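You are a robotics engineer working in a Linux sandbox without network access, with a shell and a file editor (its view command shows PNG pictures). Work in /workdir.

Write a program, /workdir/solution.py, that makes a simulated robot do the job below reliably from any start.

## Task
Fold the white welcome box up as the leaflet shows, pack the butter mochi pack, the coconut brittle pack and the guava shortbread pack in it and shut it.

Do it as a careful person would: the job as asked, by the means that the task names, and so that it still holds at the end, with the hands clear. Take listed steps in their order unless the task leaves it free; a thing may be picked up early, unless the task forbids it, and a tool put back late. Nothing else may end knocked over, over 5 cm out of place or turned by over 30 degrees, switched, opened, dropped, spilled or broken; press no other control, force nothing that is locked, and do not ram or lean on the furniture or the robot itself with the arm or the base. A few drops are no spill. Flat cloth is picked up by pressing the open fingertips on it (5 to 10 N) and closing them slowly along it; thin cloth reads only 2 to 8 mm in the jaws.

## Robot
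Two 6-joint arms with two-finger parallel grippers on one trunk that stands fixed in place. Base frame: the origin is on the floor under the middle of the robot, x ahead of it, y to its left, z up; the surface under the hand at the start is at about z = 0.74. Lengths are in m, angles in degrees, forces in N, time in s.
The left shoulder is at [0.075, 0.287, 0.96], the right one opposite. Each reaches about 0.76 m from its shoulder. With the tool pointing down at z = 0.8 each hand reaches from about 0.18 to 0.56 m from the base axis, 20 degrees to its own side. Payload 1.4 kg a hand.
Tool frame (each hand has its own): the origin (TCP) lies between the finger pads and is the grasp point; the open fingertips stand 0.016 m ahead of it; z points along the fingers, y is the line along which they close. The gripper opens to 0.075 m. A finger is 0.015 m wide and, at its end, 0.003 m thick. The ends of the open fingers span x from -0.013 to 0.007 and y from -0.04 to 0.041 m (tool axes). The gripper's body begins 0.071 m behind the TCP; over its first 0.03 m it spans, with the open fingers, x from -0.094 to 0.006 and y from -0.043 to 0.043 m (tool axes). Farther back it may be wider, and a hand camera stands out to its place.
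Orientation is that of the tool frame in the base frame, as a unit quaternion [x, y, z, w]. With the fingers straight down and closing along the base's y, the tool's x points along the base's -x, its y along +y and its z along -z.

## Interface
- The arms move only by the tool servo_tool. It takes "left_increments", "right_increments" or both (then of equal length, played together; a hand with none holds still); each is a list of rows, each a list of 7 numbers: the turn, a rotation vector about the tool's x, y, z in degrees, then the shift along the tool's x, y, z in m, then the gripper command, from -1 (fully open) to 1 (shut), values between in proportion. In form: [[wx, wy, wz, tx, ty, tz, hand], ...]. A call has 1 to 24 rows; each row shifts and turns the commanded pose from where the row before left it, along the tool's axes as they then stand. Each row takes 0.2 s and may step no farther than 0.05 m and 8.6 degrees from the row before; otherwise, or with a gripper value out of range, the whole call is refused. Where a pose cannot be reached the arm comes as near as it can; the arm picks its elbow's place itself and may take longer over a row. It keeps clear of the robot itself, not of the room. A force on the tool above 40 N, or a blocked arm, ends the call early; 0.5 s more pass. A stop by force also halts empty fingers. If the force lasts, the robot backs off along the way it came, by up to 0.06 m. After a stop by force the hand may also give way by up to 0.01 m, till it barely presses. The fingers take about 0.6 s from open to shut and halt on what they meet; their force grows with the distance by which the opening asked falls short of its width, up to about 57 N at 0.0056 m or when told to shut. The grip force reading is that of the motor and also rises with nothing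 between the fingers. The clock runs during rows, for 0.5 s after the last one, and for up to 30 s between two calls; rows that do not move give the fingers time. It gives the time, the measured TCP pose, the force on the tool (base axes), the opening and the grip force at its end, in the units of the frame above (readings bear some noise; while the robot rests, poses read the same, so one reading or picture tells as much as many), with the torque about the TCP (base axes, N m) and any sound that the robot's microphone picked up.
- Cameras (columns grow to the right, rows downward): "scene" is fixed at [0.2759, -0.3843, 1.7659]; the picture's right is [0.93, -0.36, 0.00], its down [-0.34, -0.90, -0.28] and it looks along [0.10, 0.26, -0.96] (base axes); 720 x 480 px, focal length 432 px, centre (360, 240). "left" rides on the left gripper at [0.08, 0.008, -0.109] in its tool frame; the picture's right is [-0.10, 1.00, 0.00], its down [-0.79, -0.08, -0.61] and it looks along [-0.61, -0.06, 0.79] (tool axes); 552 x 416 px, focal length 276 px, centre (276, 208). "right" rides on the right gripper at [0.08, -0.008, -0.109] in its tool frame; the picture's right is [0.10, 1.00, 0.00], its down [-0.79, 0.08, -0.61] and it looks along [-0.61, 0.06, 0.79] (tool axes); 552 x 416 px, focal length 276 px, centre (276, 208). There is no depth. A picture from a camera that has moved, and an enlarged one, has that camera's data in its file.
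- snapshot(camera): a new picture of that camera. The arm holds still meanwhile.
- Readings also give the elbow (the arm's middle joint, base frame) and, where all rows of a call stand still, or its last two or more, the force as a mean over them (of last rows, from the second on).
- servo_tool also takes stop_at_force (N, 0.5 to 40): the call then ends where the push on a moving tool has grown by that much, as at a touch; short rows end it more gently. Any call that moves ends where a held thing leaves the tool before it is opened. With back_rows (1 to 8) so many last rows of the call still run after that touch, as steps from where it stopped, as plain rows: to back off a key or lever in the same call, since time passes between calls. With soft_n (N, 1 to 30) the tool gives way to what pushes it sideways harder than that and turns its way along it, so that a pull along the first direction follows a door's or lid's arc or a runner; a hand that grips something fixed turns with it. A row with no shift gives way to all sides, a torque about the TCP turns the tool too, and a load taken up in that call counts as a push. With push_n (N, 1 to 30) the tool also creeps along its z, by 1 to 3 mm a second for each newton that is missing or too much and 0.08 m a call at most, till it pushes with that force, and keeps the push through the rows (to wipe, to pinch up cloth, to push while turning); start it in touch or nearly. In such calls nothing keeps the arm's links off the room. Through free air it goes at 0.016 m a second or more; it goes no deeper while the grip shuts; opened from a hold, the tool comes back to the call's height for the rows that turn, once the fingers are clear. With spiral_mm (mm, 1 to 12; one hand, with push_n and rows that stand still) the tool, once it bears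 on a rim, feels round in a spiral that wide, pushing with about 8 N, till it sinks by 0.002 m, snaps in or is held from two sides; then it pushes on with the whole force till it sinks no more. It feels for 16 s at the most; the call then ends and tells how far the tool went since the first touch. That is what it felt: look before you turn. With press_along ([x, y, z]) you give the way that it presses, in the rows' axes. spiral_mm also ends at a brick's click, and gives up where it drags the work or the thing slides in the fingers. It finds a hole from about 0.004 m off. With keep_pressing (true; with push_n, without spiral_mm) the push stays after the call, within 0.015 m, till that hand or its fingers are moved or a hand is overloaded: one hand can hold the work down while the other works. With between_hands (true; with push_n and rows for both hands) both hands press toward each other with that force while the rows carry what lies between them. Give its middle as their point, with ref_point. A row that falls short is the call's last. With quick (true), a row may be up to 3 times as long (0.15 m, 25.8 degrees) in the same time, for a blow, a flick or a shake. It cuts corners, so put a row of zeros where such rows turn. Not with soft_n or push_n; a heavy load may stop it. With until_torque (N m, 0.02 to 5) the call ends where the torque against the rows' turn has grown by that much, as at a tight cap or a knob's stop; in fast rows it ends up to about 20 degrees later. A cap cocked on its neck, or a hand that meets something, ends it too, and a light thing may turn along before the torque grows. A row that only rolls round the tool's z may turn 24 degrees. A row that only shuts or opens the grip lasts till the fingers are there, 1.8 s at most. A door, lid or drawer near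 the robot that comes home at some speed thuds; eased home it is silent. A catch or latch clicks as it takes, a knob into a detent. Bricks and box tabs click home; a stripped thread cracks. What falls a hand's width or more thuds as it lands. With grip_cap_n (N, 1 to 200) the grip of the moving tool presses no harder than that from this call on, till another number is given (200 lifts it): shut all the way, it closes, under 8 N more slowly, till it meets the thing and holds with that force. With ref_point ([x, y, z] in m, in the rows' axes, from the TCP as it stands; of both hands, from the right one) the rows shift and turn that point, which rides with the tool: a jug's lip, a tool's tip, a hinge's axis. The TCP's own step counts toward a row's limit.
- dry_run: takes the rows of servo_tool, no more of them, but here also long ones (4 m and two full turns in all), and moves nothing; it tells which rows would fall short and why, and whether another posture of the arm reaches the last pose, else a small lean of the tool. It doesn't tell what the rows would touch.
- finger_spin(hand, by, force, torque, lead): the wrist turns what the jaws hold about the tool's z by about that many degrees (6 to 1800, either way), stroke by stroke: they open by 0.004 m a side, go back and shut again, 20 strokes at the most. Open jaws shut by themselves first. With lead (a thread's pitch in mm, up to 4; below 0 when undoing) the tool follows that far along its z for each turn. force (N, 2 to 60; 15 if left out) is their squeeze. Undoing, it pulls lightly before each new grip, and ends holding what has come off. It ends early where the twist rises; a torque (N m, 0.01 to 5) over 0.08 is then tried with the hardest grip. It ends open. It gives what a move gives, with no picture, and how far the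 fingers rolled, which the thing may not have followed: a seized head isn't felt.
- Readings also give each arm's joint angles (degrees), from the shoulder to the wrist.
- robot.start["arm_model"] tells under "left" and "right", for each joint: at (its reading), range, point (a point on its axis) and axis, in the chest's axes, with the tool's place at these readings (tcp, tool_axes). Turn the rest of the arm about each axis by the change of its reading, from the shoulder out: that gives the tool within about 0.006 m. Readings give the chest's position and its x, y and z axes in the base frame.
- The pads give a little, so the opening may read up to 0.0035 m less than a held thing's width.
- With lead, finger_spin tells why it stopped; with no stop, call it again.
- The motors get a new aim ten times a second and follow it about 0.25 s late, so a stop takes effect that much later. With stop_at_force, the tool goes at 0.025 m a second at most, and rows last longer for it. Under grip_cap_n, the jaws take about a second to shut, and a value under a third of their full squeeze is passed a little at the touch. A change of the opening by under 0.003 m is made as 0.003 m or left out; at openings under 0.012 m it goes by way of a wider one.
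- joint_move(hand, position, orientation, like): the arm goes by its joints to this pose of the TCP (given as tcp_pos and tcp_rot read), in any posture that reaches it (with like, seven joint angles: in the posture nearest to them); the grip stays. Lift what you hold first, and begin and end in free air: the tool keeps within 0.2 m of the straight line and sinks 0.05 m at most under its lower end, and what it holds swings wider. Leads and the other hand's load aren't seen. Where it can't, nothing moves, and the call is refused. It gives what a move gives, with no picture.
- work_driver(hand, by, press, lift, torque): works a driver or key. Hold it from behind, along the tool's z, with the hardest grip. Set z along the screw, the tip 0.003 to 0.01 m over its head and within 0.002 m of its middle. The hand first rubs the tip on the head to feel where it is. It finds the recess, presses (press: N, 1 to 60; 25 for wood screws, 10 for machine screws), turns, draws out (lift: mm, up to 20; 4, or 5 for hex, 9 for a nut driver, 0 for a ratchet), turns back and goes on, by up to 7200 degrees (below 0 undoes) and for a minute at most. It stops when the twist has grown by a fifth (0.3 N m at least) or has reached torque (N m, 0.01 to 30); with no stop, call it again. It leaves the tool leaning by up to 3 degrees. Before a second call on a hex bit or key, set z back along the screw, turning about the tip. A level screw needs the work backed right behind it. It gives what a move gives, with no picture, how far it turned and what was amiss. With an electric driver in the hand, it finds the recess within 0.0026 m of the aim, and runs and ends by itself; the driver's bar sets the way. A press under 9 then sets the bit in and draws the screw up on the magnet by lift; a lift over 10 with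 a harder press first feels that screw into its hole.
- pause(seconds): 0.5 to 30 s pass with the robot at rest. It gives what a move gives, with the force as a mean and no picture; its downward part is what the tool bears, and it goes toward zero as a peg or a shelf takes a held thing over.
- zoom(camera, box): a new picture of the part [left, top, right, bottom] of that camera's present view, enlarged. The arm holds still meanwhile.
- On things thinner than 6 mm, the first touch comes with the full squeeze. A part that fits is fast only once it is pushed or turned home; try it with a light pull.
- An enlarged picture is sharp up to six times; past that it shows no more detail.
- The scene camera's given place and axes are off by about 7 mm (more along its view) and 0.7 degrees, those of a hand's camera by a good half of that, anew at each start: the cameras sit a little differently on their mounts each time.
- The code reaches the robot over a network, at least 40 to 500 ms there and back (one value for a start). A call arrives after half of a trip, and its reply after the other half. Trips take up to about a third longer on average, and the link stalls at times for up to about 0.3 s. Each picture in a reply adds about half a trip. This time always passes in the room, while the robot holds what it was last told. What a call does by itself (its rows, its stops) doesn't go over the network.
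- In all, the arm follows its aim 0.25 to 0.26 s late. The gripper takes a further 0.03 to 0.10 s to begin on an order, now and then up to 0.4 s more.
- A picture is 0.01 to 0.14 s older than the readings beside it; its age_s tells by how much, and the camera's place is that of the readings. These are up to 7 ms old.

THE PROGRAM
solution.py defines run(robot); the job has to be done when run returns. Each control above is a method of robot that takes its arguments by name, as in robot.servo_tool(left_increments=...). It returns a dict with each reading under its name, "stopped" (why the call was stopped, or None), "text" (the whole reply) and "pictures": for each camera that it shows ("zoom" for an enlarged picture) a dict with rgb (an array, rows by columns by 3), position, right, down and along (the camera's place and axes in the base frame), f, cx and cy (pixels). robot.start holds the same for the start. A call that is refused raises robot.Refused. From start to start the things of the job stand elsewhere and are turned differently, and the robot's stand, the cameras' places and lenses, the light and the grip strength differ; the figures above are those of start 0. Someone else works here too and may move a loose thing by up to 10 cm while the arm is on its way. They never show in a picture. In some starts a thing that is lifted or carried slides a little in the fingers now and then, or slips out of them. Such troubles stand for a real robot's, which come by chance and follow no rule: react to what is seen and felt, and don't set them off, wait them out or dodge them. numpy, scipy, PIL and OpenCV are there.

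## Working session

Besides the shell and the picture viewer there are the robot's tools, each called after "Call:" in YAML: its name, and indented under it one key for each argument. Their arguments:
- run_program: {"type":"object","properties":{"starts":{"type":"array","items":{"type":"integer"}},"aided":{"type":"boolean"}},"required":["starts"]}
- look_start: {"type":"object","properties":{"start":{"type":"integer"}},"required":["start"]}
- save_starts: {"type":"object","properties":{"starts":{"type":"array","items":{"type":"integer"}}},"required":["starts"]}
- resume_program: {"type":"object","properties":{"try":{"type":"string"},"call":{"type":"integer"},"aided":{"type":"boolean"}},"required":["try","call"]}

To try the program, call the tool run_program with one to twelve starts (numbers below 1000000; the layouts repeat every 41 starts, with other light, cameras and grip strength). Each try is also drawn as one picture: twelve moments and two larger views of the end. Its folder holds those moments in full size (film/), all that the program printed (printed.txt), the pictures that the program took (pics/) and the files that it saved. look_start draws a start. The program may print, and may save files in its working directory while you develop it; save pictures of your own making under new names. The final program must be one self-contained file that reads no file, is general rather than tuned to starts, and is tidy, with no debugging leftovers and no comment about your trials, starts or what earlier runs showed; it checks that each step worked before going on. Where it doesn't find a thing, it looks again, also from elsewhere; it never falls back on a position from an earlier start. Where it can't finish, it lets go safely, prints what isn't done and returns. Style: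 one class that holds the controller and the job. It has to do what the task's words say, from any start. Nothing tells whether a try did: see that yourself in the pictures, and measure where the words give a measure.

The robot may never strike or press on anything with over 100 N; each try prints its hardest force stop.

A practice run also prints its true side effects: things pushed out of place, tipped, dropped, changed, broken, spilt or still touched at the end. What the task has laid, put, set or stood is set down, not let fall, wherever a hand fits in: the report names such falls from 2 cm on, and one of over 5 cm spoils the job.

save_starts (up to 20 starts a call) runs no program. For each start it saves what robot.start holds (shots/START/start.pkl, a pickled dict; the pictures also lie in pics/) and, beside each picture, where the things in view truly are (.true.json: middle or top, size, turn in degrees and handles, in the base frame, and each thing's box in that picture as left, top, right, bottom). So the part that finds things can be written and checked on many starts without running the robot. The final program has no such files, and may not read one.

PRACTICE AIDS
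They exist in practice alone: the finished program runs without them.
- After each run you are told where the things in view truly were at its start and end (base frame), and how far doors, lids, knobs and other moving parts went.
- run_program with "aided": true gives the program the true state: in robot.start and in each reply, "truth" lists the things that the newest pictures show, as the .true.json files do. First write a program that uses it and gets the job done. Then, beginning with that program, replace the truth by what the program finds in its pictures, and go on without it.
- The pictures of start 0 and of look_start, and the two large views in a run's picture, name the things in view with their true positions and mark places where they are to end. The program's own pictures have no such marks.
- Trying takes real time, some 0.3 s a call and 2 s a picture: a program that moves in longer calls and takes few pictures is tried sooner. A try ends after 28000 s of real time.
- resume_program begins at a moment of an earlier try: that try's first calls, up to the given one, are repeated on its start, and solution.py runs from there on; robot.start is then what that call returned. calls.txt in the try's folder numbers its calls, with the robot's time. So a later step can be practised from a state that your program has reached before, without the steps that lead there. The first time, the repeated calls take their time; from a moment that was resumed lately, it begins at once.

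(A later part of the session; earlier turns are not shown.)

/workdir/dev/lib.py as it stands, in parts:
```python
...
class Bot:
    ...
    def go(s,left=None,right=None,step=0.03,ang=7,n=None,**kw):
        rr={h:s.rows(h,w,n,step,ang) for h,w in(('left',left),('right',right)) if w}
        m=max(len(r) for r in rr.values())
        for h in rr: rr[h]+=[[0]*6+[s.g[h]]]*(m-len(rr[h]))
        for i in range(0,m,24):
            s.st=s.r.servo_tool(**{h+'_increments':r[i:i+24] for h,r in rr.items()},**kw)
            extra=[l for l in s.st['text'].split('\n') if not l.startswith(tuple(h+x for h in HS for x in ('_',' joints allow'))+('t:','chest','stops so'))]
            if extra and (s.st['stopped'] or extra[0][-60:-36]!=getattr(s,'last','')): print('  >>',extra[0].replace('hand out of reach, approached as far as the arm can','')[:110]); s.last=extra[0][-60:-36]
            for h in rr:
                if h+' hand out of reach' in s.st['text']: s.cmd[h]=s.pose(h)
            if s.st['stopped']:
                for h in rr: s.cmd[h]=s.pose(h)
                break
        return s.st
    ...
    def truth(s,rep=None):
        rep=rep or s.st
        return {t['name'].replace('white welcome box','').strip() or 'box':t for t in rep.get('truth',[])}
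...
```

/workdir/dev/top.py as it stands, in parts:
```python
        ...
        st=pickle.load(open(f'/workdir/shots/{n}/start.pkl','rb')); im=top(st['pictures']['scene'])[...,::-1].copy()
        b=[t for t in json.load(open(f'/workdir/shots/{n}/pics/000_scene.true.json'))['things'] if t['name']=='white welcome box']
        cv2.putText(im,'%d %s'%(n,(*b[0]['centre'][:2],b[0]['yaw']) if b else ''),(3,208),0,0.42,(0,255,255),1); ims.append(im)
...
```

View /workdir/pics/tops.png

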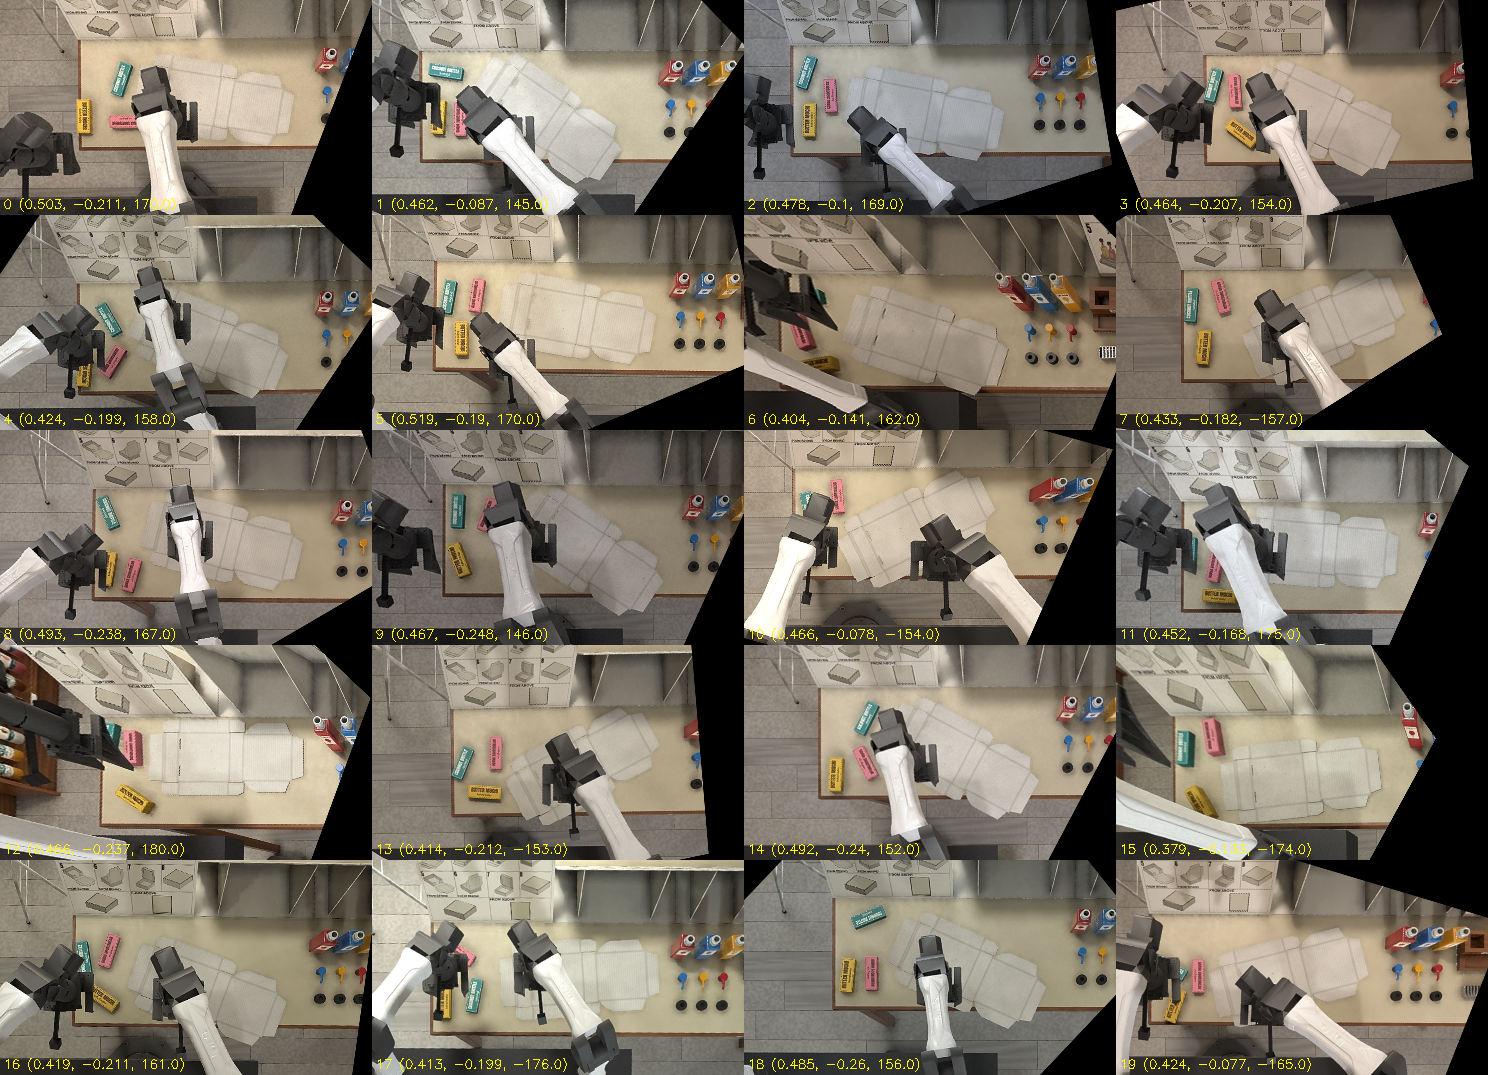

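```bash
cd /workdir && cat > dev/job.py <<'EOF'
"""Fold the welcome box, pack the three packs in it and shut it."""
import cv2
import numpy as np
from scipy.spatial.transform import Rotation

HANDS = ("left", "right")
UP = np.array([0.0, 0.0, 1.0])
MM = 0.001
TABLE = 0.74
TIP = 0.016                      # the fingertips stand this far ahead of the TCP
JOINTS = [0, 1, 3, 4, 5, 6]      # the readings that belong to real joints
STIFFNESS = np.array([350.0, 400.0, 300.0, 20.0, 22.0, 20.0])   # N m per radian

# Creases of the blank in its own frame (mm; y from the front wall to the lid):
# parent panel, a point on the crease, direction to the free edge, depth of the panel.
CREASES = {
    "right side": ("base", (86.5, 0), (1, 0), 48.5),
    "left side": ("base", (-86.5, 0), (-1, 0), 48.5),
    "right front ear": ("right side", (110, -88), (0, -1), 59),
    "left front ear": ("left side", (-110, -88), (0, -1), 59),
    "right back ear": ("right side", (110, 88), (0, 1), 54),
    "left back ear": ("left side", (-110, 88), (0, 1), 54),
    "front wall": ("base", (0, -91.5), (0, -1), 48.2),
    "wall top": ("front wall", (0, -139.7), (0, -1), 6.7),
    "inner wall": ("wall top", (0, -146.4), (0, -1), 46),
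    "back wall": ("base", (0, 91.5), (0, 1), 48.1),
    "lid": ("back wall", (0, 139.6), (0, 1), 172.7),
    "right lid wing": ("lid", (82, 255), (1, 0), 37.4),
    "left lid wing": ("lid", (-82, 255), (-1, 0), 37.4),
    "lid flap": ("lid", (0, 312.3), (0, 1), 38.7),
}


def unit(v):
    return np.asarray(v, float) / np.linalg.norm(v)


def turn(axis, degrees):
    return Rotation.from_rotvec(unit(axis) * np.radians(degrees)).as_matrix()


def frame(z, x):
    """The orientation with this z axis and its x axis as near to x as can be."""
    z = unit(z)
    x = unit(x - z * (z @ x))
    return np.stack([x, np.cross(z, x), z], 1)


def sin(degrees):
    return np.sin(np.radians(degrees))


def cos(degrees):
    return np.cos(np.radians(degrees))


def wrap(degrees):
    return (degrees + 180) % 360 - 180


def finger_points():
    """Points on the two shut fingers, in the tool's axes, from the middle of their tips."""
    back = np.arange(0, 0.07, 0.002)
    return np.array([(x, side * (0.003 + 0.21 * b), -b) for b in back
                     for x in (0.007, -0.008 - 0.7 * b) for side in (-1, 1)])


class BoxPacker:
    def __init__(self, robot):
        self.robot = robot
        self.reading = robot.start
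        chest = np.array(robot.start["chest position"])
        self.arms = {}
        for hand in HANDS:
            model = robot.start["arm_model"][hand]
            axes = np.array(model["axis"])[JOINTS]
            self.arms[hand] = dict(
                at=np.radians(np.array(model["at"])[JOINTS]),
                range=np.radians(np.array(model["range"])[JOINTS]),
                point=np.array(model["point"])[JOINTS] + chest,
                axis=axes / np.linalg.norm(axes, axis=1)[:, None],
                tcp=np.array(model["tcp"]) + chest,
                rot=Rotation.from_matrix(np.array(model["tool_axes"]).T).as_matrix())
        self.command = {hand: self.pose(hand) for hand in HANDS}
        self.opening = {hand: 75.0 for hand in HANDS}
        self.centre = None
        self.yaw = None
        self.angle = {name: 0.0 for name in CREASES}

    # ---------------------------------------------------------------- the arms

    def pose(self, hand):
        return (np.array(self.reading[hand + "_tcp_pos"]),
                Rotation.from_quat(self.reading[hand + "_tcp_rot"]).as_matrix())

    def joints(self, hand):
        return np.radians(np.array(self.reading[hand + "_joint angles"])[JOINTS])

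    def width(self, hand):
        return self.reading[hand + "_grip_width"] / MM

    def force(self, hand):
        return np.array(self.reading[hand + "_force"])

    def forward(self, hand, q):
        """Place and orientation of the tool, and a point on each joint's axis with that axis."""
        arm = self.arms[hand]
        turns = Rotation.from_rotvec(arm["axis"] * (q - arm["at"])[:, None]).as_matrix()
        rot, shift, points, axes = np.eye(3), np.zeros(3), [], []
        for point, axis, step in zip(arm["point"], arm["axis"], turns):
            points.append(rot @ point + shift)
            axes.append(rot @ axis)
            shift = shift + rot @ (point - step @ point)
            rot = rot @ step
        return rot @ arm["tcp"] + shift, rot @ arm["rot"], np.array(points), np.array(axes)

    def inverse(self, hand, p, rot, q=None):
        """Joint angles for a pose, and how far inside their ranges they are (below 0: out of reach)."""
        arm = self.arms[hand]
        low, high = arm["range"].T
        seeds = [q] if q is not None else [arm["at"] * [1, 1, 1, 1, 1, 0] + [0, 0, 0, 0, 0, roll]
                                           for roll in (0, 1.4, -1.4)]
        for q in seeds:
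            for _ in range(40):
                now, now_rot, points, axes = self.forward(hand, q)
                error = np.r_[p - now, 0.2 * Rotation.from_matrix(rot @ now_rot.T).as_rotvec()]
                if np.linalg.norm(error) < 1e-4:
                    return q, np.degrees(np.minimum(q - low, high - q).min())
                jacobian = np.vstack([np.cross(axes, now - points).T, 0.2 * axes.T])
                step = jacobian.T @ np.linalg.solve(jacobian @ jacobian.T + 1e-4 * np.eye(6), error)
                q = np.clip(q + step * min(1, 0.4 / np.abs(step).max()), low, high)
        return q, -np.linalg.norm(error) / MM

    def room(self, hand, poses):
        """The least margin of the joints along these poses, in degrees."""
        q, least = None, 180
        for pose in poses:
            q, margin = self.inverse(hand, pose[0], pose[1], q)
            least = min(least, margin)
        return least

    def bearing(self, hand, p, rot, force, at=None):
        """The command that makes the soft arm push with this force while the tool is at (p, rot)."""
        q, _ = self.inverse(hand, p, rot, self.joints(hand))
        now, now_rot, points, axes = self.forward(hand, q)
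        at = p + rot[:, 2] * TIP if at is None else at
        torque = np.cross(axes, at + now - p - points) @ force
        bent, bent_rot, _, _ = self.forward(hand, q + torque / STIFFNESS)
        return p + bent - now, bent_rot @ now_rot.T @ rot

    def rows(self, hand, way, step, sweep, count):
        p0, rot0 = self.command[hand]
        rows = []
        for p, rot, *opening in way:
            if opening:
                self.opening[hand] = float(np.clip(opening[0], 0, 75))
            spin = Rotation.from_matrix(rot0.T @ rot).as_rotvec()
            n = int(max(count, np.ceil(np.linalg.norm(p - p0) / step),
                        np.ceil(np.degrees(np.linalg.norm(spin)) / sweep)))
            for i in range(n):
                here = rot0 @ Rotation.from_rotvec(spin * i / n).as_matrix()
                rows.append([float(v) for v in (*np.degrees(spin / n), *(here.T @ (p - p0) / n),
                                                1 - self.opening[hand] / 37.5)])
            p0, rot0 = p, rot
        self.command[hand] = (p0, rot0)
        return rows

    def move(self, ways, step=0.03, sweep=7.0, count=1, **options):
        """Runs each hand through its list of (place, orientation[, opening]); False if it fell short."""
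        rows = {hand: self.rows(hand, way, step, sweep, count) for hand, way in ways.items()}
        length = max(len(r) for r in rows.values())
        for r in rows.values():
            r += [[0.0] * 6 + r[-1][6:]] * (length - len(r))
        for first in range(0, length, 24):
            self.reading = self.robot.servo_tool(
                **{hand + "_increments": r[first:first + 24] for hand, r in rows.items()}, **options)
            short = [hand for hand in rows
                     if self.reading["stopped"] or hand + " hand out of reach" in self.reading["text"]]
            if short:
                self.command.update({hand: self.pose(hand) for hand in short})
                return False
        return True

    def shift(self, hand, by, **options):
        p, rot = self.command[hand]
        return self.move({hand: [(p + by, rot)]}, **options)

    def jaws(self, hand, opening, **options):
        return self.move({hand: [(*self.command[hand], opening)]}, **options)

    def travel(self, hand, p, rot, opening, height=0.86):
        """Goes up to a free height, across with the wrist turning the way it can, and down to the pose."""
        p0, rot0 = self.command[hand]
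        start = np.r_[p0[:2], max(p0[2], height)]
        end = np.r_[p[:2], max(p[2], height)]
        q0, _ = self.inverse(hand, start, rot0, self.joints(hand))
        q1, _ = self.inverse(hand, end, rot)
        n = int(max(1, np.ceil(np.degrees(np.abs(q1 - q0).max()) / 12)))
        way = [(start, rot0)]
        for s in np.arange(1, n) / n:
            way.append((start + s * (end - start), self.forward(hand, q0 + s * (q1 - q0))[1], opening))
        way += [(end, rot, opening), (p, rot)]
        return self.move({hand: way}, step=0.035, sweep=8, grip_cap_n=200) or self.move({hand: [(p, rot, opening)]})

    def touch(self, hand, depth=22, step=1.2):
        """Lowers the hand till it bears on something; gives the TCP's height at the first touch."""
        for _ in range(int(depth / step)):
            self.shift(hand, -UP * step * MM)
            if self.force(hand)[2] > 8:
                return self.pose(hand)[0][2] + 0.2 * MM * (self.force(hand)[2] - 3)
        raise RuntimeError("the %s hand found nothing under it" % hand)

    def shoulder(self, hand):
        return self.arms[hand]["point"][0] * [1, 1, 0]

    def park(self, hand):
        side = 1 if hand == "left" else -1
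        self.travel(hand, np.array([0.25, side * 0.42, 0.97]), frame(-UP, np.array([-1.0, -side * 0.5, 0])), 75)

    # ---------------------------------------------------------------- the box

    def axes(self):
        return turn(UP, self.yaw)

    def at(self, x, y, z=0.0):
        """A point of the box's frame (mm) in the base frame."""
        return np.r_[self.centre, TABLE] + self.axes() @ np.array([x, y, z]) * MM

    def along(self, x, y, z=0.0):
        return self.axes() @ unit([x, y, z])

    def slide(self, centre, yaw):
        """Slides the box over the table with two fingertips pressed on its base."""
        hand = "right"
        for _ in range(4):
            way, spin = np.r_[centre - self.centre, 0], wrap(yaw - self.yaw)
            if np.linalg.norm(way) < 8 * MM and abs(spin) < 3:
                return
            rot = frame(-UP, self.along(1, 0))
            p = self.at(0, 0, 3) + UP * TIP
            self.travel(hand, p + UP * 5 * MM, rot, 75)
            p[2] = self.touch(hand)
            push = -20 * UP
            self.move({hand: [self.bearing(hand, p, rot, push)]})
            push = push + 9 * way / max(np.linalg.norm(way), 20 * MM)
            self.move({hand: [self.bearing(hand, p + way * s * 1.15, turn(UP, spin * s * 1.2) @ rot, push)
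                              for s in np.linspace(0, 1, 7)]}, count=2)
            self.lift(hand)
            self.look()

    def lift(self, hand, by=60):
        """Takes the load off a pressing hand where it stands, then raises it."""
        p, rot = self.pose(hand)
        self.move({hand: [(p + UP * 2 * MM, rot), (p + UP * 8 * MM, rot), (p + UP * by * MM, rot)]}, count=2)

    def pinch(self, name, valley, inward, depth, lean_to, offset=0.0):
        """Takes a panel between its free edge and its crease and rocks it up; True once it is bent right over."""
        hand = "right"
        angle = self.panel_angle(name)
        flat = angle < 6
        axis = np.cross(UP, inward)
        reach = depth * max(cos(angle), 0)
        inset = 2 if flat else 7
        opening = min(75, max(30, inset + reach + 9))

        def pose(lean, width, pivot, upright):
            rot = turn(axis, lean) @ upright
            middle = pivot - turn(axis, lean) @ inward * width / 2 * MM
            corner = 0.007 if upright[2, 0] < -0.1 else -0.008 if upright[2, 0] > 0.1 else 0.0
            return middle - rot @ [corner, 0, TIP], rot

        pivot = valley + inward * inset * MM
        choices = []
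        for pitch in (0, 8, -8) if flat else (0, 12, -12, 24, -24):
            for side in (1, -1):
                upright = turn(inward, pitch) @ frame(-UP, side * axis)
                point = pivot + side * axis * offset * MM
                poses = [pose(-11 if flat else 0, opening, point, upright), pose(lean_to, reach, point, upright)]
                choices.append((min(self.room(hand, poses), 4) - abs(pitch) / 20 + 0.01 * self.room(hand, poses[:1]), len(choices), point, upright))
        _, _, pivot, upright = max(choices)
        start = 0.0
        if flat:
            heights = []
            for lean in (-11, 5):
                p, rot = pose(lean, opening, pivot, upright)
                above = UP * (4 - min(0, opening * sin(lean) + 3)) * MM
                if heights:
                    self.move({hand: [(self.command[hand][0] + UP * 8 * MM, rot), (p + above, rot)]})
                else:
                    self.travel(hand, p + above, rot, opening)
                heights.append(self.touch(hand) - p[2])
            start = np.clip(-11 + np.degrees((heights[0] - heights[1]) / (opening * MM)), -11, 4)
            pivot = pivot + UP * heights[1]
            self.note(name, "level at %.1f, height %.1f" % (start, heights[1] / MM))
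        else:
            p, rot = pose(start, opening, pivot, upright)
            self.travel(hand, p + UP * 5 * MM, rot, opening)
            pivot = pivot + UP * (self.touch(hand) - p[2])
        load = 28 if flat else 22
        sink = 0.0

        def press(lean, **options):
            nonlocal sink
            p, rot = pose(lean, self.width(hand) - 0.5, pivot - UP * sink, upright)
            push = load * (0.2 * inward * (lean > start + 1) - UP)
            self.move({hand: [self.bearing(hand, p, rot, push, pivot)]}, sweep=4.5, **options)
            sink = np.clip(sink + 0.1 * MM * (load - self.force(hand)[2]), -3 * MM, 5 * MM)
            self.trace(name, lean)

        press(start)
        self.opening[hand] = 0
        for _ in range(7):
            before = self.width(hand)
            press(start, count=3, grip_cap_n=14 if flat else 10)
            if before - self.width(hand) < 1:
                break
        for lean in np.linspace(start, lean_to, int((lean_to - start) / 6) + 2)[1:]:
            press(lean)
            if self.width(hand) < 1:
                break
        gripped = 1 < self.width(hand) < 12
        if gripped:
            press(lean_to, count=4, grip_cap_n=30)
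            load = 10
            for lean in np.linspace(lean_to, -4, 6)[1:]:
                press(lean)
        width = self.width(hand)
        wider = width + 22
        self.move({hand: [(*pose(lean, width, pivot + UP * 2 * MM, upright), width)]}, grip_cap_n=200)
        self.move({hand: [(*pose(lean, wider - 12 * gripped, pivot + UP * 4 * MM, upright), wider)]}, count=3)
        self.shift(hand, UP * 60 * MM - inward * 8 * MM * (not gripped))
        self.trace(name, None)
        return gripped

    def panel_angle(self, name):
        if name == "wall top":
            return self.angle["wall top"] + self.angle["inner wall"]
        return self.angle[name]

    def crease(self, name, lean_to=44, offset=0.0):
        """Folds a panel that lies on the table up and bends it over, so that it stays standing."""
        _, point, outward, depth = CREASES[name]
        if name == "wall top":
            depth += CREASES["inner wall"][3]
        for _ in range(8):
            first = self.panel_angle(name) < 6
            bent = self.pinch(name, self.at(*point, 3), -self.along(*outward), depth, 34 if first else lean_to, offset)
            self.look()
            if bent and self.panel_angle(name) > 62:
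                return
        raise RuntimeError("the %s would not fold up" % name)

    def note(self, *words):
        pass

    def trace(self, name, lean):
        pass

    def lay_square(self):
        self.look()
        self.park("left")
        self.slide(np.array([max(self.edge + 0.105, 0.385), self.centre[1]]), 180)

    def fold_sides(self):
        for name in ("left side", "right side"):
            self.crease(name)

    def steps(self):
        return [self.lay_square, self.fold_sides]
EOF
cat > dev/runner.py <<'EOF'
import pickle, glob, os, numpy as np
np.set_printoptions(precision=3,suppress=True,linewidth=200)
class Proxy:
    def __init__(s,r): s._r=r; s.n=0; s.start=r.start; s.Refused=r.Refused; s.truth={}; s.eat(r.start); s.last=''
    def eat(s,rep):
        for t in rep.get('truth',[]): s.truth[t['name'].replace('white welcome box','').strip() or 'box']=t
        if 't' in rep: s.t=rep['t']
    def __getattr__(s,k):
        f=getattr(s._r,k)
        def g(**kw):
            s.n+=1; rep=f(**kw); s.eat(rep)
            ex=[l for l in rep.get('text','').split('\n') if k=='servo_tool' and not l.startswith(tuple(h+x for h in ('left','right') for x in ('_',' joints allow'))+('t:','chest','stops so'))]
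            for l in ex:
                l=l.replace('hand out of reach, approached as far as the arm can','').replace('(1 is at the shoulder)','').replace('; the commanded pose is now the measured one','').replace('(the readings are from after the stop)','')
                if l[-50:-30]!=s.last or 'stopped' in l: print(' >>%d'%s.n,l[:100])
                s.last=l[-50:-30]
            return rep
        return g
def short(n): return ''.join(w[0] for w in n.split())
class Dev:
    verbose=True
    def note(s,*w): print('  ',*w)
    def true(s,n): return s.robot.truth.get(n,{}).get('now',0.0)
    def trace(s,name,lean):
        if not s.verbose: return
        a=s.true(name)+(s.true('inner wall') if name=='wall top' else 0)
        if lean is None: print('| rest %.0f'%a)
        else: print('%d:%.0f/w%.0f/F%.0f'%(lean,a,s.width('right'),s.force('right')[2]),end=' ')
    def state(s,tag=''):
        T=s.robot.truth; b=T['box']
        print(tag,'[%d] t%.0f'%(s.robot.n,s.robot.t),b['centre'][:2],b['yaw'],'tilt %d'%b['tilt'] if b['tilt'] else '',' '.join('%s=%.0f'%(short(n),t['now']) for n,t in sorted(T.items()) if abs(t.get('now',0))>1.5))
    def save(s,step):
        d={k:v for k,v in s.__dict__.items() if k!='robot'}; d['_n']=s.robot.n; d['_step']=step; d['_truth']=s.robot.truth
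        pickle.dump(d,open('/workdir/ckpt/t%.1f_%s.pkl'%(s.robot.t,key(s.reading)),'wb'))
    def load(s):
        st=s.robot.start; d=pickle.load(open('/workdir/ckpt/t%.1f_%s.pkl'%(st['t'],key(st)),'rb'))
        s.robot.n=d.pop('_n'); step=d.pop('_step'); s.robot.truth={**d.pop('_truth'),**s.robot.truth}; s.__dict__.update(d); return step
def key(r): return '%d'%round(r['right_tcp_pos'][1]*100+100)
class Aided(Dev):
    def look(s,*a,**k):
        T=s.robot.truth; s.centre=np.array(T['box']['centre'][:2]); s.yaw=T['box']['yaw']
        if not hasattr(s,'edge'): s.edge=s.centre[0]-0.185
        for n in s.angle: s.angle[n]=s.true(n)
def drive(cls,robot,until=None,first=None):
    p=Proxy(robot)
    if robot.start['t']>0:
        j=cls.__new__(cls); j.robot=p; k=j.load(); names=[f.__name__ for f in j.steps()]
        k=names.index(first) if first else names.index(k)+1
    else: j=cls(p); k=0
    for f in j.steps()[k:]:
        try: f()
        except RuntimeError as e: print('FAIL',e); j.state(); break
        j.pause_mark=None; j.shift('right',np.zeros(3)); j.save(f.__name__); j.state('== '+f.__name__)
        if f.__name__==until: break
    return j
EOF
cat > solution.py <<'EOF'
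import sys; sys.path.insert(0,'/workdir/dev')
from job import *; from runner import *
class J(Aided,BoxPacker): pass
def run(robot): drive(J,robot)
EOF
```

```text
(no output)
```

Call:
run_program:
  starts: [5]
  aided: true

```text
start 5: the program ran to its end; ended at 85 s after 77 calls; force stops 0; side effects: none; picture: runs/028_start5/film.png
truly, at the start (base frame, m): white welcome box middle [0.519, -0.19, 0.741], turned 170.0 degrees; butter mochi pack middle [0.431, 0.134, 0.751], turned 91.0 degrees; white welcome box inside top [0.519, -0.191, 0.743], turned 170.0 degrees; coconut brittle pack middle [0.577, 0.183, 0.749], turned -99.0 degrees; guava shortbread pack middle [0.583, 0.083, 0.75], turned -98.0 degrees; white welcome box right side middle [0.41, -0.171, 0.741], turned to 0.0 degrees (shut 90.0, open 0.0); white welcome box right front ear middle [0.43, -0.056, 0.741], turned to -0.0 degrees (shut 90.0, open 0.0); white welcome box inner wall middle [0.547, -0.022, 0.741], turned to 0.0 degrees (shut 90.0, open 0.0); white welcome box right back ear middle [0.391, -0.285, 0.741], turned to 0.0 degrees (shut 90.0, open 0.0); white welcome box wall top middle [0.543, -0.049, 0.741], turned to -0.0 degrees (shut 90.0, open 0.0); white welcome box front wall middle [0.538, -0.076, 0.741], turned to -0.0 degrees (shut 90.0, open 0.0); white welcome box back wall middle [0.5, -0.304, 0.741], turned to -0.0 degrees (shut 90.0, open 0.0); white welcome box right lid wing middle [0.382, -0.399, 0.741], turned to 0.0 degrees (shut 90.0, open 0.0); white welcome box left front ear middle [0.648, -0.092, 0.741], turned to -0.0 degrees (shut 90.0, open 0.0)
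truly, at the end (base frame, m): white welcome box middle [0.447, -0.186, 0.742], turned 177.0 degrees; butter mochi pack middle [0.431, 0.134, 0.751], turned 91.0 degrees; white welcome box inside top [0.447, -0.188, 0.743], turned 177.0 degrees; coconut brittle pack middle [0.577, 0.183, 0.749], turned -99.0 degrees; guava shortbread pack middle [0.583, 0.083, 0.75], turned -98.0 degrees; white welcome box left side middle [0.558, -0.191, 0.742], turned to 0.1 degrees (shut 90.0, open 0.0); white welcome box left front ear middle [0.563, -0.074, 0.742], turned to 0.0 degrees (shut 90.0, open 0.0); white welcome box left back ear middle [0.552, -0.306, 0.742], turned to 0.0 degrees (shut 90.0, open 0.0); white welcome box front wall middle [0.453, -0.07, 0.742], turned to 0.0 degrees (shut 90.0, open 0.0); white welcome box back wall middle [0.442, -0.302, 0.742], turned to -0.0 degrees (shut 90.0, open 0.0); white welcome box wall top middle [0.454, -0.043, 0.742], turned to -0.0 degrees (shut 90.0, open 0.0); white welcome box inner wall middle [0.455, -0.016, 0.742], turned to -0.0 degrees (shut 90.0, open 0.0); white welcome box right side middle [0.337, -0.181, 0.742], turned to 0.0 degrees (shut 90.0, open 0.0); white welcome box left lid wing middle [0.537, -0.42, 0.742], turned to 0.0 degrees (shut 90.0, open 0.0); white welcome box right front ear middle [0.342, -0.064, 0.742], turned to 0.0 degrees (shut 90.0, open 0.0); white welcome box right back ear middle [0.332, -0.296, 0.742], turned to 0.0 degrees (shut 90.0, open 0.0)
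truly, parts that move: white welcome box right side turns from 90 (shut) to 0 (open) degrees: 0 at the start, 0 to 0 on the way, 0 at the end; white welcome box right front ear turns from 90 (shut) to 0 (open) degrees: -0 at the start, -0 to -0 on the way, 0 at the end; white welcome box inner wall turns from 90 (shut) to 0 (open) degrees: 0 at the start, 0 to 0 on the way, -0 at the end; white welcome box right back ear turns from 90 (shut) to 0 (open) degrees: 0 at the start, 0 to 0 on the way, 0 at the end; white welcome box wall top turns from 90 (shut) to 0 (open) degrees: -0 at the start, -0 to -0 on the way, -0 at the end; white welcome box front wall turns from 90 (shut) to 0 (open) degrees: -0 at the start, -0 to -0 on the way, 0 at the end; white welcome box back wall turns from 90 (shut) to 0 (open) degrees: -0 at the start, -0 to -0 on the way, -0 at the end; white welcome box right lid wing turns from 90 (shut) to 0 (open) degrees: 0 at the start, 0 to 0 on the way, 0 at the end
== lay_square [57] t66 [0.447, -0.186] 177.0  
 >>58 right : row 17 (row 17: joint 4 at its end ; short by 0.006 m and 4.0 degrees)
FAIL the right hand found nothing under it
 [77] t85 [0.447, -0.186] 177.0
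```

```bash
cd /workdir && cat > dev/off.py <<'EOF'
import sys,pickle; sys.path.insert(0,'/workdir/dev')
from job import *
np.set_printoptions(precision=3,suppress=True,linewidth=200)
class R: pass
def offline(n=5,cls=BoxPacker):
    r=R(); r.start=pickle.load(open(f'/workdir/shots/{n}/start.pkl','rb')); return cls(r)
EOF
python3 - <<'EOF'
import sys; sys.path.insert(0,'/workdir/dev')
from off import *
j=offline()
for z in (0.76,0.80,0.86,0.95,1.05):
    row=[]
    for lean in (-20,-11,-6,0,10,20,30,40):
        rot=turn([0,-1,0],lean)@frame(-UP,np.array([0,-1.,0])); best=0
        for r in np.arange(0.25,0.75,0.01):
            if j.inverse('right',np.array([0.06+r,-0.3,z]),rot)[1]>0.5: best=r
        row.append(round(best,2))
    print(z,row)
EOF
python3 - <<'EOF'
import json,cv2,numpy as np,glob
T=[t for t in json.load(open('/workdir/shots/2/pics/000_scene.true.json'))['things'] if t['name']=='white welcome box'][0]; print(T)
for f in sorted(glob.glob('/workdir/runs/004_start2/pics/*zoom.json')): print(f,{k:v for k,v in json.load(open(f)).items()})
EOF
```

```text
0.76 [np.float64(0.44), np.float64(0.48), np.float64(0.5), np.float64(0.53), np.float64(0.57), np.float64(0.61), np.float64(0.65), np.float64(0.68)]
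0.8 [np.float64(0.42), np.float64(0.47), np.float64(0.5), np.float64(0.52), np.float64(0.57), np.float64(0.61), np.float64(0.65), np.float64(0.68)]
0.86 [np.float64(0.39), np.float64(0.45), np.float64(0.48), np.float64(0.51), np.float64(0.55), np.float64(0.6), np.float64(0.64), np.float64(0.68)]
0.95 [np.float64(0.25), np.float64(0.36), np.float64(0.4), np.float64(0.45), np.float64(0.52), np.float64(0.56), np.float64(0.61), np.float64(0.65)]
1.05 [0, 0, 0, 0, np.float64(0.41), np.float64(0.5), np.float64(0.55), np.float64(0.6)]
{'name': 'white welcome box', 'centre': [0.478, -0.1, 0.741], 'size': [0.173, 0.183, 0.003], 'yaw': 169.0, 'tilt': 0, 'foot_top_z': [0.74, 0.743], 'box': [345, 227, 447, 336]}
/workdir/runs/004_start2/pics/002_zoom.json {'position': [0.14, -0.1336, 2.1237], 'right': [0.3047, -0.9524, 0.0], 'down': [-0.9135, -0.2922, -0.2832], 'along': [0.2697, 0.0863, -0.9591], 'f': 2091.5, 'cx': 383.8, 'cy': 219.4, 'age_s': 0.016}
/workdir/runs/004_start2/pics/003_zoom.json {'position': [0.14, -0.1336, 2.1237], 'right': [0.3047, -0.9524, 0.0], 'down': [-0.9135, -0.2922, -0.2832], 'along': [0.2697, 0.0863, -0.9591], 'f': 2064.2, 'cx': 187.8, 'cy': 116.3, 'age_s': 0.037}
/workdir/runs/004_start2/pics/004_zoom.json {'position': [0.14, -0.1336, 2.1237], 'right': [0.3047, -0.9524, 0.0], 'down': [-0.9135, -0.2922, -0.2832], 'along': [0.2697, 0.0863, -0.9591], 'f': 2016.0, 'cx': -42.0, 'cy': -12.2, 'age_s': 0.015}
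/workdir/runs/004_start2/pics/007_zoom.json {'position': [0.14, -0.1336, 2.1237], 'right': [0.3047, -0.9524, 0.0], 'down': [-0.9135, -0.2922, -0.2832], 'along': [0.2697, 0.0863, -0.9591], 'f': 1953.8, 'cx': 85.9, 'cy': 59.3, 'age_s': 0.047}
/workdir/runs/004_start2/pics/010_zoom.json {'position': [0.14, -0.1336, 2.1237], 'right': [0.3047, -0.9524, 0.0], 'down': [-0.9135, -0.2922, -0.2832], 'along': [0.2697, 0.0863, -0.9591], 'f': 1953.8, 'cx': 85.9, 'cy': 59.3, 'age_s': 0.034}
/workdir/runs/004_start2/pics/012_zoom.json {'position': [0.14, -0.1336, 2.1237], 'right': [0.3047, -0.9524, 0.0], 'down': [-0.9135, -0.2922, -0.2832], 'along': [0.2697, 0.0863, -0.9591], 'f': 1953.8, 'cx': 85.9, 'cy': 59.3, 'age_s': 0.035}
```

```bash
cd /workdir && cat > dev/outline.py <<'EOF'
import json,cv2,numpy as np
def load(f):
    c=json.load(open(f+'.json')); c={k:np.array(v) for k,v in c.items()}; c['rgb']=cv2.imread(f+'.png'); return c
def rect(c,cx,cy,yaw,sc,xs,ys,z=0.743):
    X,Y=np.meshgrid(xs,ys,indexing='ij'); a=np.radians(yaw)
    P=np.stack([cx+sc*(np.cos(a)*X-np.sin(a)*Y)/1000,cy+sc*(np.sin(a)*X+np.cos(a)*Y)/1000,0*X+z],-1)-c['position']
    w=P@c['along']; u=c['cx']+c['f']*(P@c['right'])/w; v=c['cy']+c['f']*(P@c['down'])/w
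    return cv2.remap(c['rgb'],(u-.5).astype('f4'),(v-.5).astype('f4'),cv2.INTER_CUBIC)
if __name__=='__main__':
    import sys
    cx,cy,yaw,sc=map(float,sys.argv[1:5]); s=3
    xs=np.arange(-145,145,1/s); ys=np.arange(-205,360,1/s)
    a=rect(load('runs/004_start2/pics/003_zoom'),cx,cy,yaw,sc,xs,ys); b=rect(load('runs/004_start2/pics/004_zoom'),cx,cy,yaw,sc,xs,ys)
    im=np.where((ys<145)[None,:,None],a,b).astype('f4')
    im=np.clip((im-90)*2.4,0,255).astype('u1')
    for y in range(-200,360,20):
        u=int((y+205)*s); cv2.putText(im,str(y),(u-12,12),0,0.36,(0,0,255),1)
        for x in range(-140,141,20): cv2.circle(im,(u,int((x+145)*s)),1,(0,0,255),-1)
    for x in range(-140,141,20): cv2.putText(im,str(x),(0,int((x+145)*s)+4),0,0.36,(0,0,255),1)
    cv2.imwrite('pics/outline.png',im)
EOF
python3 dev/outline.py 0.478 -0.1 169 1
```

```text
(no output)
```

View /workdir/pics/outline.png

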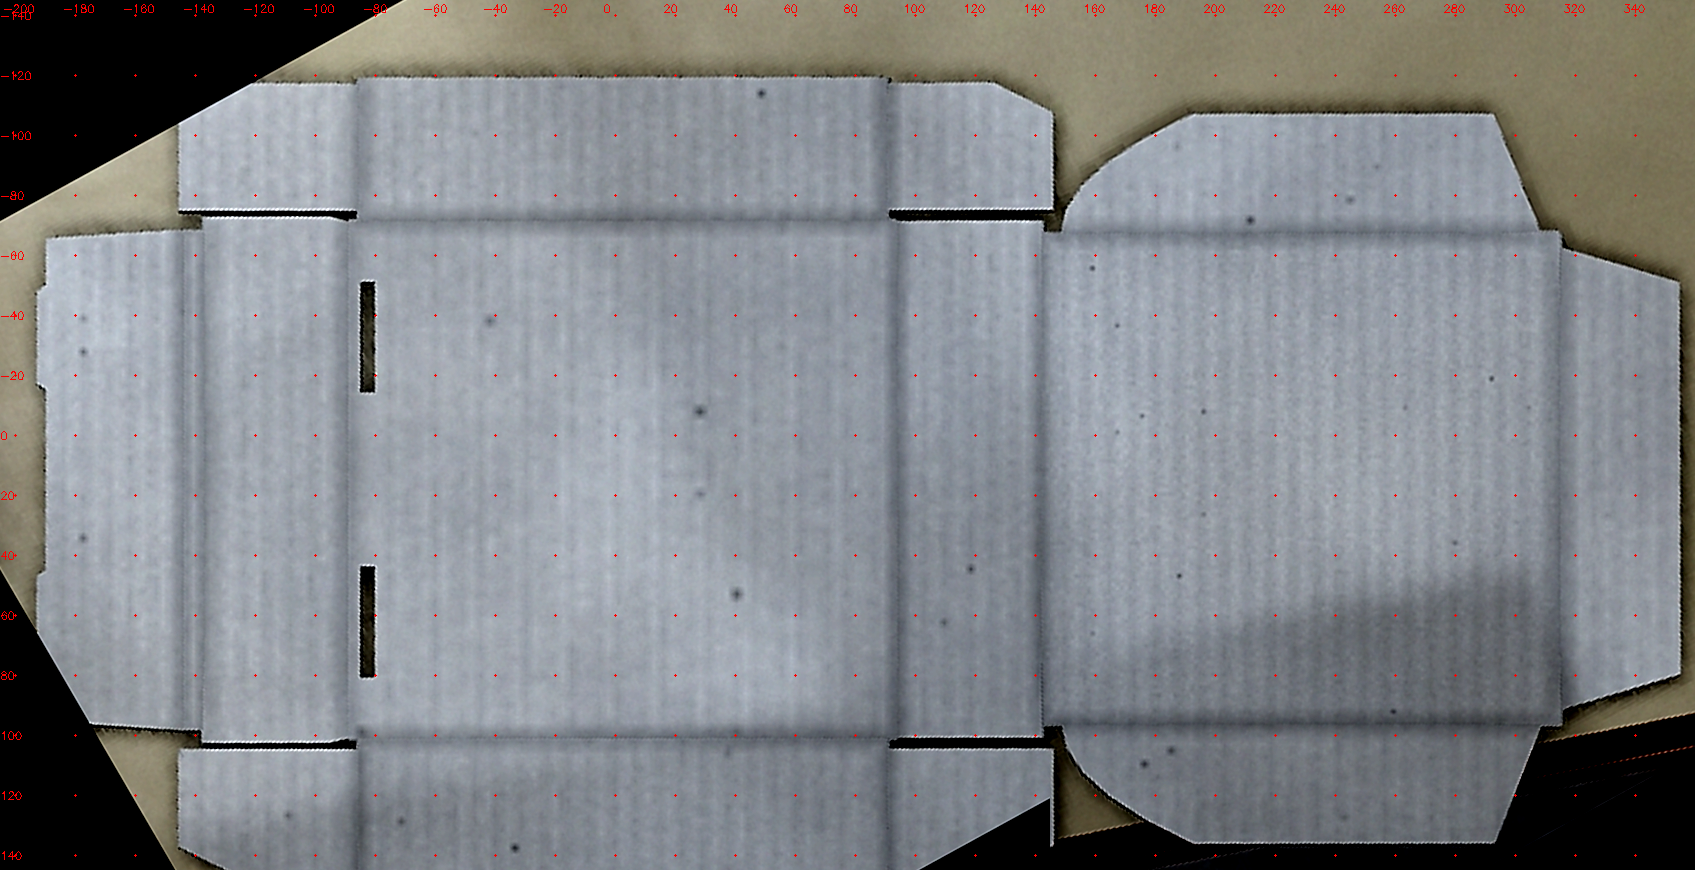

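```bash
cd /workdir && python3 - <<'EOF'
s=open('dev/job.py').read()
i=s.index('CREASES = {'); j=s.index('def unit')
s=s[:i]+'''CREASES = {
    "right side": ("base", (86.5, 0), (1, 0), 47.5),
    "left side": ("base", (-86.5, 0), (-1, 0), 47.5),
    "right front ear": ("right side", (110, -88.3), (0, -1), 60),
    "left front ear": ("left side", (-110, -88.3), (0, -1), 60),
    "right back ear": ("right side", (110, 88.3), (0, 1), 55),
    "left back ear": ("left side", (-110, 88.3), (0, 1), 55),
    "front wall": ("base", (0, -91.5), (0, -1), 48.2),
    "wall top": ("front wall", (0, -139.7), (0, -1), 6.7),
    "inner wall": ("wall top", (0, -146.4), (0, -1), 46),
    "back wall": ("base", (0, 91.5), (0, 1), 48.1),
    "lid": ("back wall", (0, 139.6), (0, 1), 172.7),
    "right lid wing": ("lid", (82.2, 225), (1, 0), 39.4),
    "left lid wing": ("lid", (-82.2, 225), (-1, 0), 39.4),
    "lid flap": ("lid", (0, 312.3), (0, 1), 39.4),
}


'''+s[j:]
s=s.replace('''        start = np.r_[p0[:2], max(p0[2], height)]
        end = np.r_[p[:2], max(p[2], height)]
        q0, _ = self.inverse(hand, start, rot0, self.joints(hand))
        q1, _ = self.inverse(hand, end, rot)
''','''        start, q0 = self.within_reach(hand, np.r_[p0[:2], max(p0[2], height)], rot0, self.joints(hand))
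        end, q1 = self.within_reach(hand, np.r_[p[:2], max(p[2], height)], rot)
''')
s=s.replace('''    def bearing(''','''    def within_reach(self, hand, p, rot, seed=None):
        """The place nearest to p, toward the shoulder, that the tool can take, with its joint angles."""
        back = unit((self.shoulder(hand) - p) * [1, 1, 0])
        for nearer in np.arange(0, 0.12, 0.012):
            q, margin = self.inverse(hand, p + back * nearer, rot, seed)
            if margin > 2:
                return p + back * nearer, q
        return p, self.inverse(hand, p, rot, seed)[0]

    def bearing(''')
s=s.replace('''        self.move({hand: [(p + UP * 2 * MM, rot), (p + UP * 8 * MM, rot), (p + UP * by * MM, rot)]}, count=2)''',
'''        top, _ = self.within_reach(hand, p + UP * by * MM, rot, self.joints(hand))
        self.move({hand: [(p + UP * 2 * MM, rot), (p + UP * 8 * MM, rot), (top, rot)]}, count=2)''')
i=s.index('    def slide('); j=s.index('    def lift(')
s=s[:i]+'''    def slide(self, centre, yaw):
        """Slides the flat blank over the table with two fingertips pressed on its base."""
        hand = "right"
        for _ in range(3):
            way, spin = np.r_[centre - self.centre, 0], wrap(yaw - self.yaw)
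            length = np.linalg.norm(way)
            if length < 14 * MM:
                return
            spin = np.clip(spin * 1.3, -0.4 * length / MM, 0.4 * length / MM)
            rot = frame(-UP, self.along(1, 0))
            p = self.at(25, 0, 3) + UP * TIP
            self.travel(hand, p + UP * 5 * MM, rot, 75)
            p[2] = self.touch(hand)
            self.move({hand: [self.bearing(hand, p, rot, -20 * UP)]})
            push = 9 * way / length - 20 * UP
            goal = p + way * 1.15
            self.move({hand: [self.bearing(hand, p + (goal - p) * s, turn(UP, spin * s) @ rot, push)
                              for s in np.linspace(0, 1, 7)]}, count=2)
            for _ in range(3):
                lag = (goal - self.pose(hand)[0]) @ way / length
                if lag > 4 * MM:
                    self.shift(hand, way / length * lag, step=0.008)
            self.lift(hand)
            self.look()

    def carry(self, centre, yaw):
        """Moves the box over the table by the side wall that faces the robot."""
        hand = "right"
        for _ in range(3):
            way, spin = np.r_[centre - self.centre, 0], wrap(yaw - self.yaw)
            if np.linalg.norm(way) < 8 * MM and abs(spin) < 4:
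                return
            p, middle = self.at(88.5, 0, 18) + UP * TIP, self.at(0, 0)

            def poses(side):
                return [(middle + way * s + turn(UP, spin * s) @ (p - middle),
                         turn(UP, spin * s) @ frame(-UP, self.along(0, side))) for s in np.linspace(0, 1, 6)]

            path = max(map(poses, (1, -1)), key=lambda way: self.room(hand, way))
            self.travel(hand, p + self.along(1, 0) * 4 * MM, path[0][1], 45)
            self.move({hand: [(*path[0], 0)]}, count=6, grip_cap_n=25)
            if self.width(hand) > 1:
                self.move({hand: path}, step=0.012, sweep=4)
            self.jaws(hand, 30, count=2, grip_cap_n=200)
            self.lift(hand)
            self.look()

'''+s[j:]
s=s.replace('''        self.shift(hand, UP * 60 * MM - inward * 8 * MM * (not gripped))''','''        self.lift(hand)''')
i=s.index('    def lay_square(')
s=s[:i]+'''    def lay_square(self):
        self.look()
        self.park("left")
        self.slide(np.array([max(self.edge + 0.11, 0.385), self.centre[1]]), 180)

    def near_side(self):
        self.row = self.centre[1]
        self.crease("right side")

    def far_side(self):
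        self.carry(np.array([0.39, self.row]), 180)
        self.crease("left side")

    def steps(self):
        return [self.lay_square, self.near_side, self.far_side]
'''
open('dev/job.py','w').write(s)
EOF
```

```text
(no output)
```

Call:
run_program:
  starts: [5]
  aided: true

```text
start 5: the program ran to its end; ended at 335 s after 260 calls; force stops 0; side effects: none; picture: runs/029_start5/film.png
truly, at the start (base frame, m): white welcome box middle [0.519, -0.19, 0.741], turned 170.0 degrees; butter mochi pack middle [0.431, 0.134, 0.751], turned 91.0 degrees; white welcome box inside top [0.519, -0.191, 0.743], turned 170.0 degrees; coconut brittle pack middle [0.577, 0.183, 0.749], turned -99.0 degrees; guava shortbread pack middle [0.583, 0.083, 0.75], turned -98.0 degrees; white welcome box right side middle [0.41, -0.171, 0.741], turned to 0.0 degrees (shut 90.0, open 0.0); white welcome box right front ear middle [0.43, -0.056, 0.741], turned to -0.0 degrees (shut 90.0, open 0.0); white welcome box inner wall middle [0.547, -0.022, 0.741], turned to 0.0 degrees (shut 90.0, open 0.0); white welcome box right back ear middle [0.391, -0.285, 0.741], turned to 0.0 degrees (shut 90.0, open 0.0); white welcome box wall top middle [0.543, -0.049, 0.741], turned to -0.0 degrees (shut 90.0, open 0.0); white welcome box front wall middle [0.538, -0.076, 0.741], turned to -0.0 degrees (shut 90.0, open 0.0); white welcome box back wall middle [0.5, -0.304, 0.741], turned to -0.0 degrees (shut 90.0, open 0.0); white welcome box right lid wing middle [0.382, -0.399, 0.741], turned to 0.0 degrees (shut 90.0, open 0.0); white welcome box left front ear middle [0.648, -0.092, 0.741], turned to -0.0 degrees (shut 90.0, open 0.0)
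truly, at the end (base frame, m): white welcome box middle [0.376, -0.191, 0.742], turned -169.0 degrees; butter mochi pack middle [0.431, 0.134, 0.751], turned 91.0 degrees; white welcome box inside top [0.376, -0.193, 0.743], turned -169.0 degrees; coconut brittle pack middle [0.577, 0.183, 0.749], turned -99.0 degrees; guava shortbread pack middle [0.583, 0.083, 0.75], turned -98.0 degrees; white welcome box left side middle [0.467, -0.173, 0.765], turned to 74.3 degrees (shut 90.0, open 0.0); white welcome box left back ear middle [0.489, -0.287, 0.765], turned to 0.4 degrees (shut 90.0, open 0.0); white welcome box left front ear middle [0.445, -0.058, 0.765], turned to 0.0 degrees (shut 90.0, open 0.0); white welcome box back wall middle [0.398, -0.305, 0.742], turned to -0.0 degrees (shut 90.0, open 0.0); white welcome box front wall middle [0.354, -0.077, 0.742], turned to 0.1 degrees (shut 90.0, open 0.0); white welcome box wall top middle [0.349, -0.05, 0.742], turned to -0.0 degrees (shut 90.0, open 0.0); white welcome box right side middle [0.282, -0.209, 0.764], turned to 68.7 degrees (shut 90.0, open 0.0); white welcome box inner wall middle [0.344, -0.024, 0.742], turned to 0.0 degrees (shut 90.0, open 0.0); white welcome box right back ear middle [0.304, -0.322, 0.764], turned to 0.9 degrees (shut 90.0, open 0.0); white welcome box right front ear middle [0.26, -0.094, 0.764], turned to 0.0 degrees (shut 90.0, open 0.0); white welcome box left lid wing middle [0.518, -0.397, 0.742], turned to 0.0 degrees (shut 90.0, open 0.0)
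truly, parts that move: white welcome box right side turns from 90 (shut) to 0 (open) degrees: 0 at the start, 0 to 132.3 on the way, 68.7 at the end; white welcome box right front ear turns from 90 (shut) to 0 (open) degrees: -0 at the start, -0 to -0 on the way, 0 at the end; white welcome box inner wall turns from 90 (shut) to 0 (open) degrees: 0 at the start, 0 to 0 on the way, 0 at the end; white welcome box right back ear turns from 90 (shut) to 0 (open) degrees: 0 at the start, -7.9 to 1 on the way, 0.9 at the end; white welcome box wall top turns from 90 (shut) to 0 (open) degrees: -0 at the start, -0 to -0 on the way, -0 at the end; white welcome box front wall turns from 90 (shut) to 0 (open) degrees: -0 at the start, -0 to 0.2 on the way, 0.1 at the end; white welcome box back wall turns from 90 (shut) to 0 (open) degrees: -0 at the start, -0.1 to 2.3 on the way, -0 at the end; white welcome box right lid wing turns from 90 (shut) to 0 (open) degrees: 0 at the start, 0 to 0 on the way, 0 at the end
== lay_square [15] t20 [0.451, -0.183] 178.0  
   right side level at -11.0, height -1.2
-11:0/w59/F16 -11:0/w55/F19 -11:0/w54/F23 -5:7/w54/F21 0:13/w54/F26 5:20/w54/F28 11:27/w53/F28 17:34/w52/F29 22:41/w51/F27 28:47/w49/F28 34:49/w44/F26 | rest 22
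0:22/w60/F15 0:24/w43/F16 0:25/w43/F24 5:30/w43/F19 11:37/w43/F19 16:43/w42/F17 22:48/w42/F18 27:54/w42/F19 33:60/w41/F19 38:66/w41/F18 44:72/w41/F19 | rest 34
0:34/w56/F11 0:56/w24/F18 0:59/w24/F27 5:65/w24/F21 11:74/w22/F19 16:79/w22/F19 22:86/w21/F20 27:93/w20/F19 33:100/w18/F18 38:111/w14/F21 44:123/w10/F21 44:132/w2/F22 34:124/w2/F15 24:115/w2/F18 15:105/w2/F23 5:96/w2/F26 -4:86/w2/F30 | rest 70
== near_side [108] t130 [0.461, -0.181] 177.0  rs=70
   left side level at -3.0, height 0.2
-3:0/w58/F25 -3:0/w48/F24 -3:2/w48/F25 2:7/w48/F26 7:12/w48/F26 12:18/w48/F27 18:23/w47/F25 23:28/w45/F22 28:34/w45/F23 34:38/w45/F21 | rest 14
0:14/w62/F20 0:15/w48/F20 0:17/w48/F20 5:23/w46/F20 11:28/w46/F18 16:34/w45/F17 22:40/w45/F18 27:45/w44/F16 33:51/w43/F16 38:56/w43/F14 44:62/w43/F16 | rest 29
0:29/w58/F18 0:29/w47/F19 0:31/w44/F20 0:32/w44/F21 5:38/w42/F20 11:44/w41/F19 16:50/w40/F19 22:56/w40/F19 27:62/w39/F19 33:68/w39/F14 38:74/w39/F15 44:79/w38/F18 | rest 38
0:38/w54/F22 0:85/w3/F21 0:89/w3/F19 5:94/w3/F19 11:99/w3/F20 16:104/w4/F18 22:108/w4/F17 27:112/w5/F20 33:115/w7/F19 38:118/w9/F21 44:119/w13/F21 | rest 68
0:68/w35/F20 0:89/w4/F20 0:93/w4/F20 5:98/w3/F21 11:103/w3/F19 16:108/w3/F17 22:112/w3/F18 27:117/w3/F19 33:121/w4/F17 38:125/w4/F20 44:128/w6/F23 44:129/w4/F22 34:125/w2/F10 24:116/w2/F13 15:107/w2/F16 5:97/w2/F16 -4:87/w2/F15 | rest 74
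== far_side [260] t335 [0.376, -0.191] -169.0  ls=74 rs=69
```

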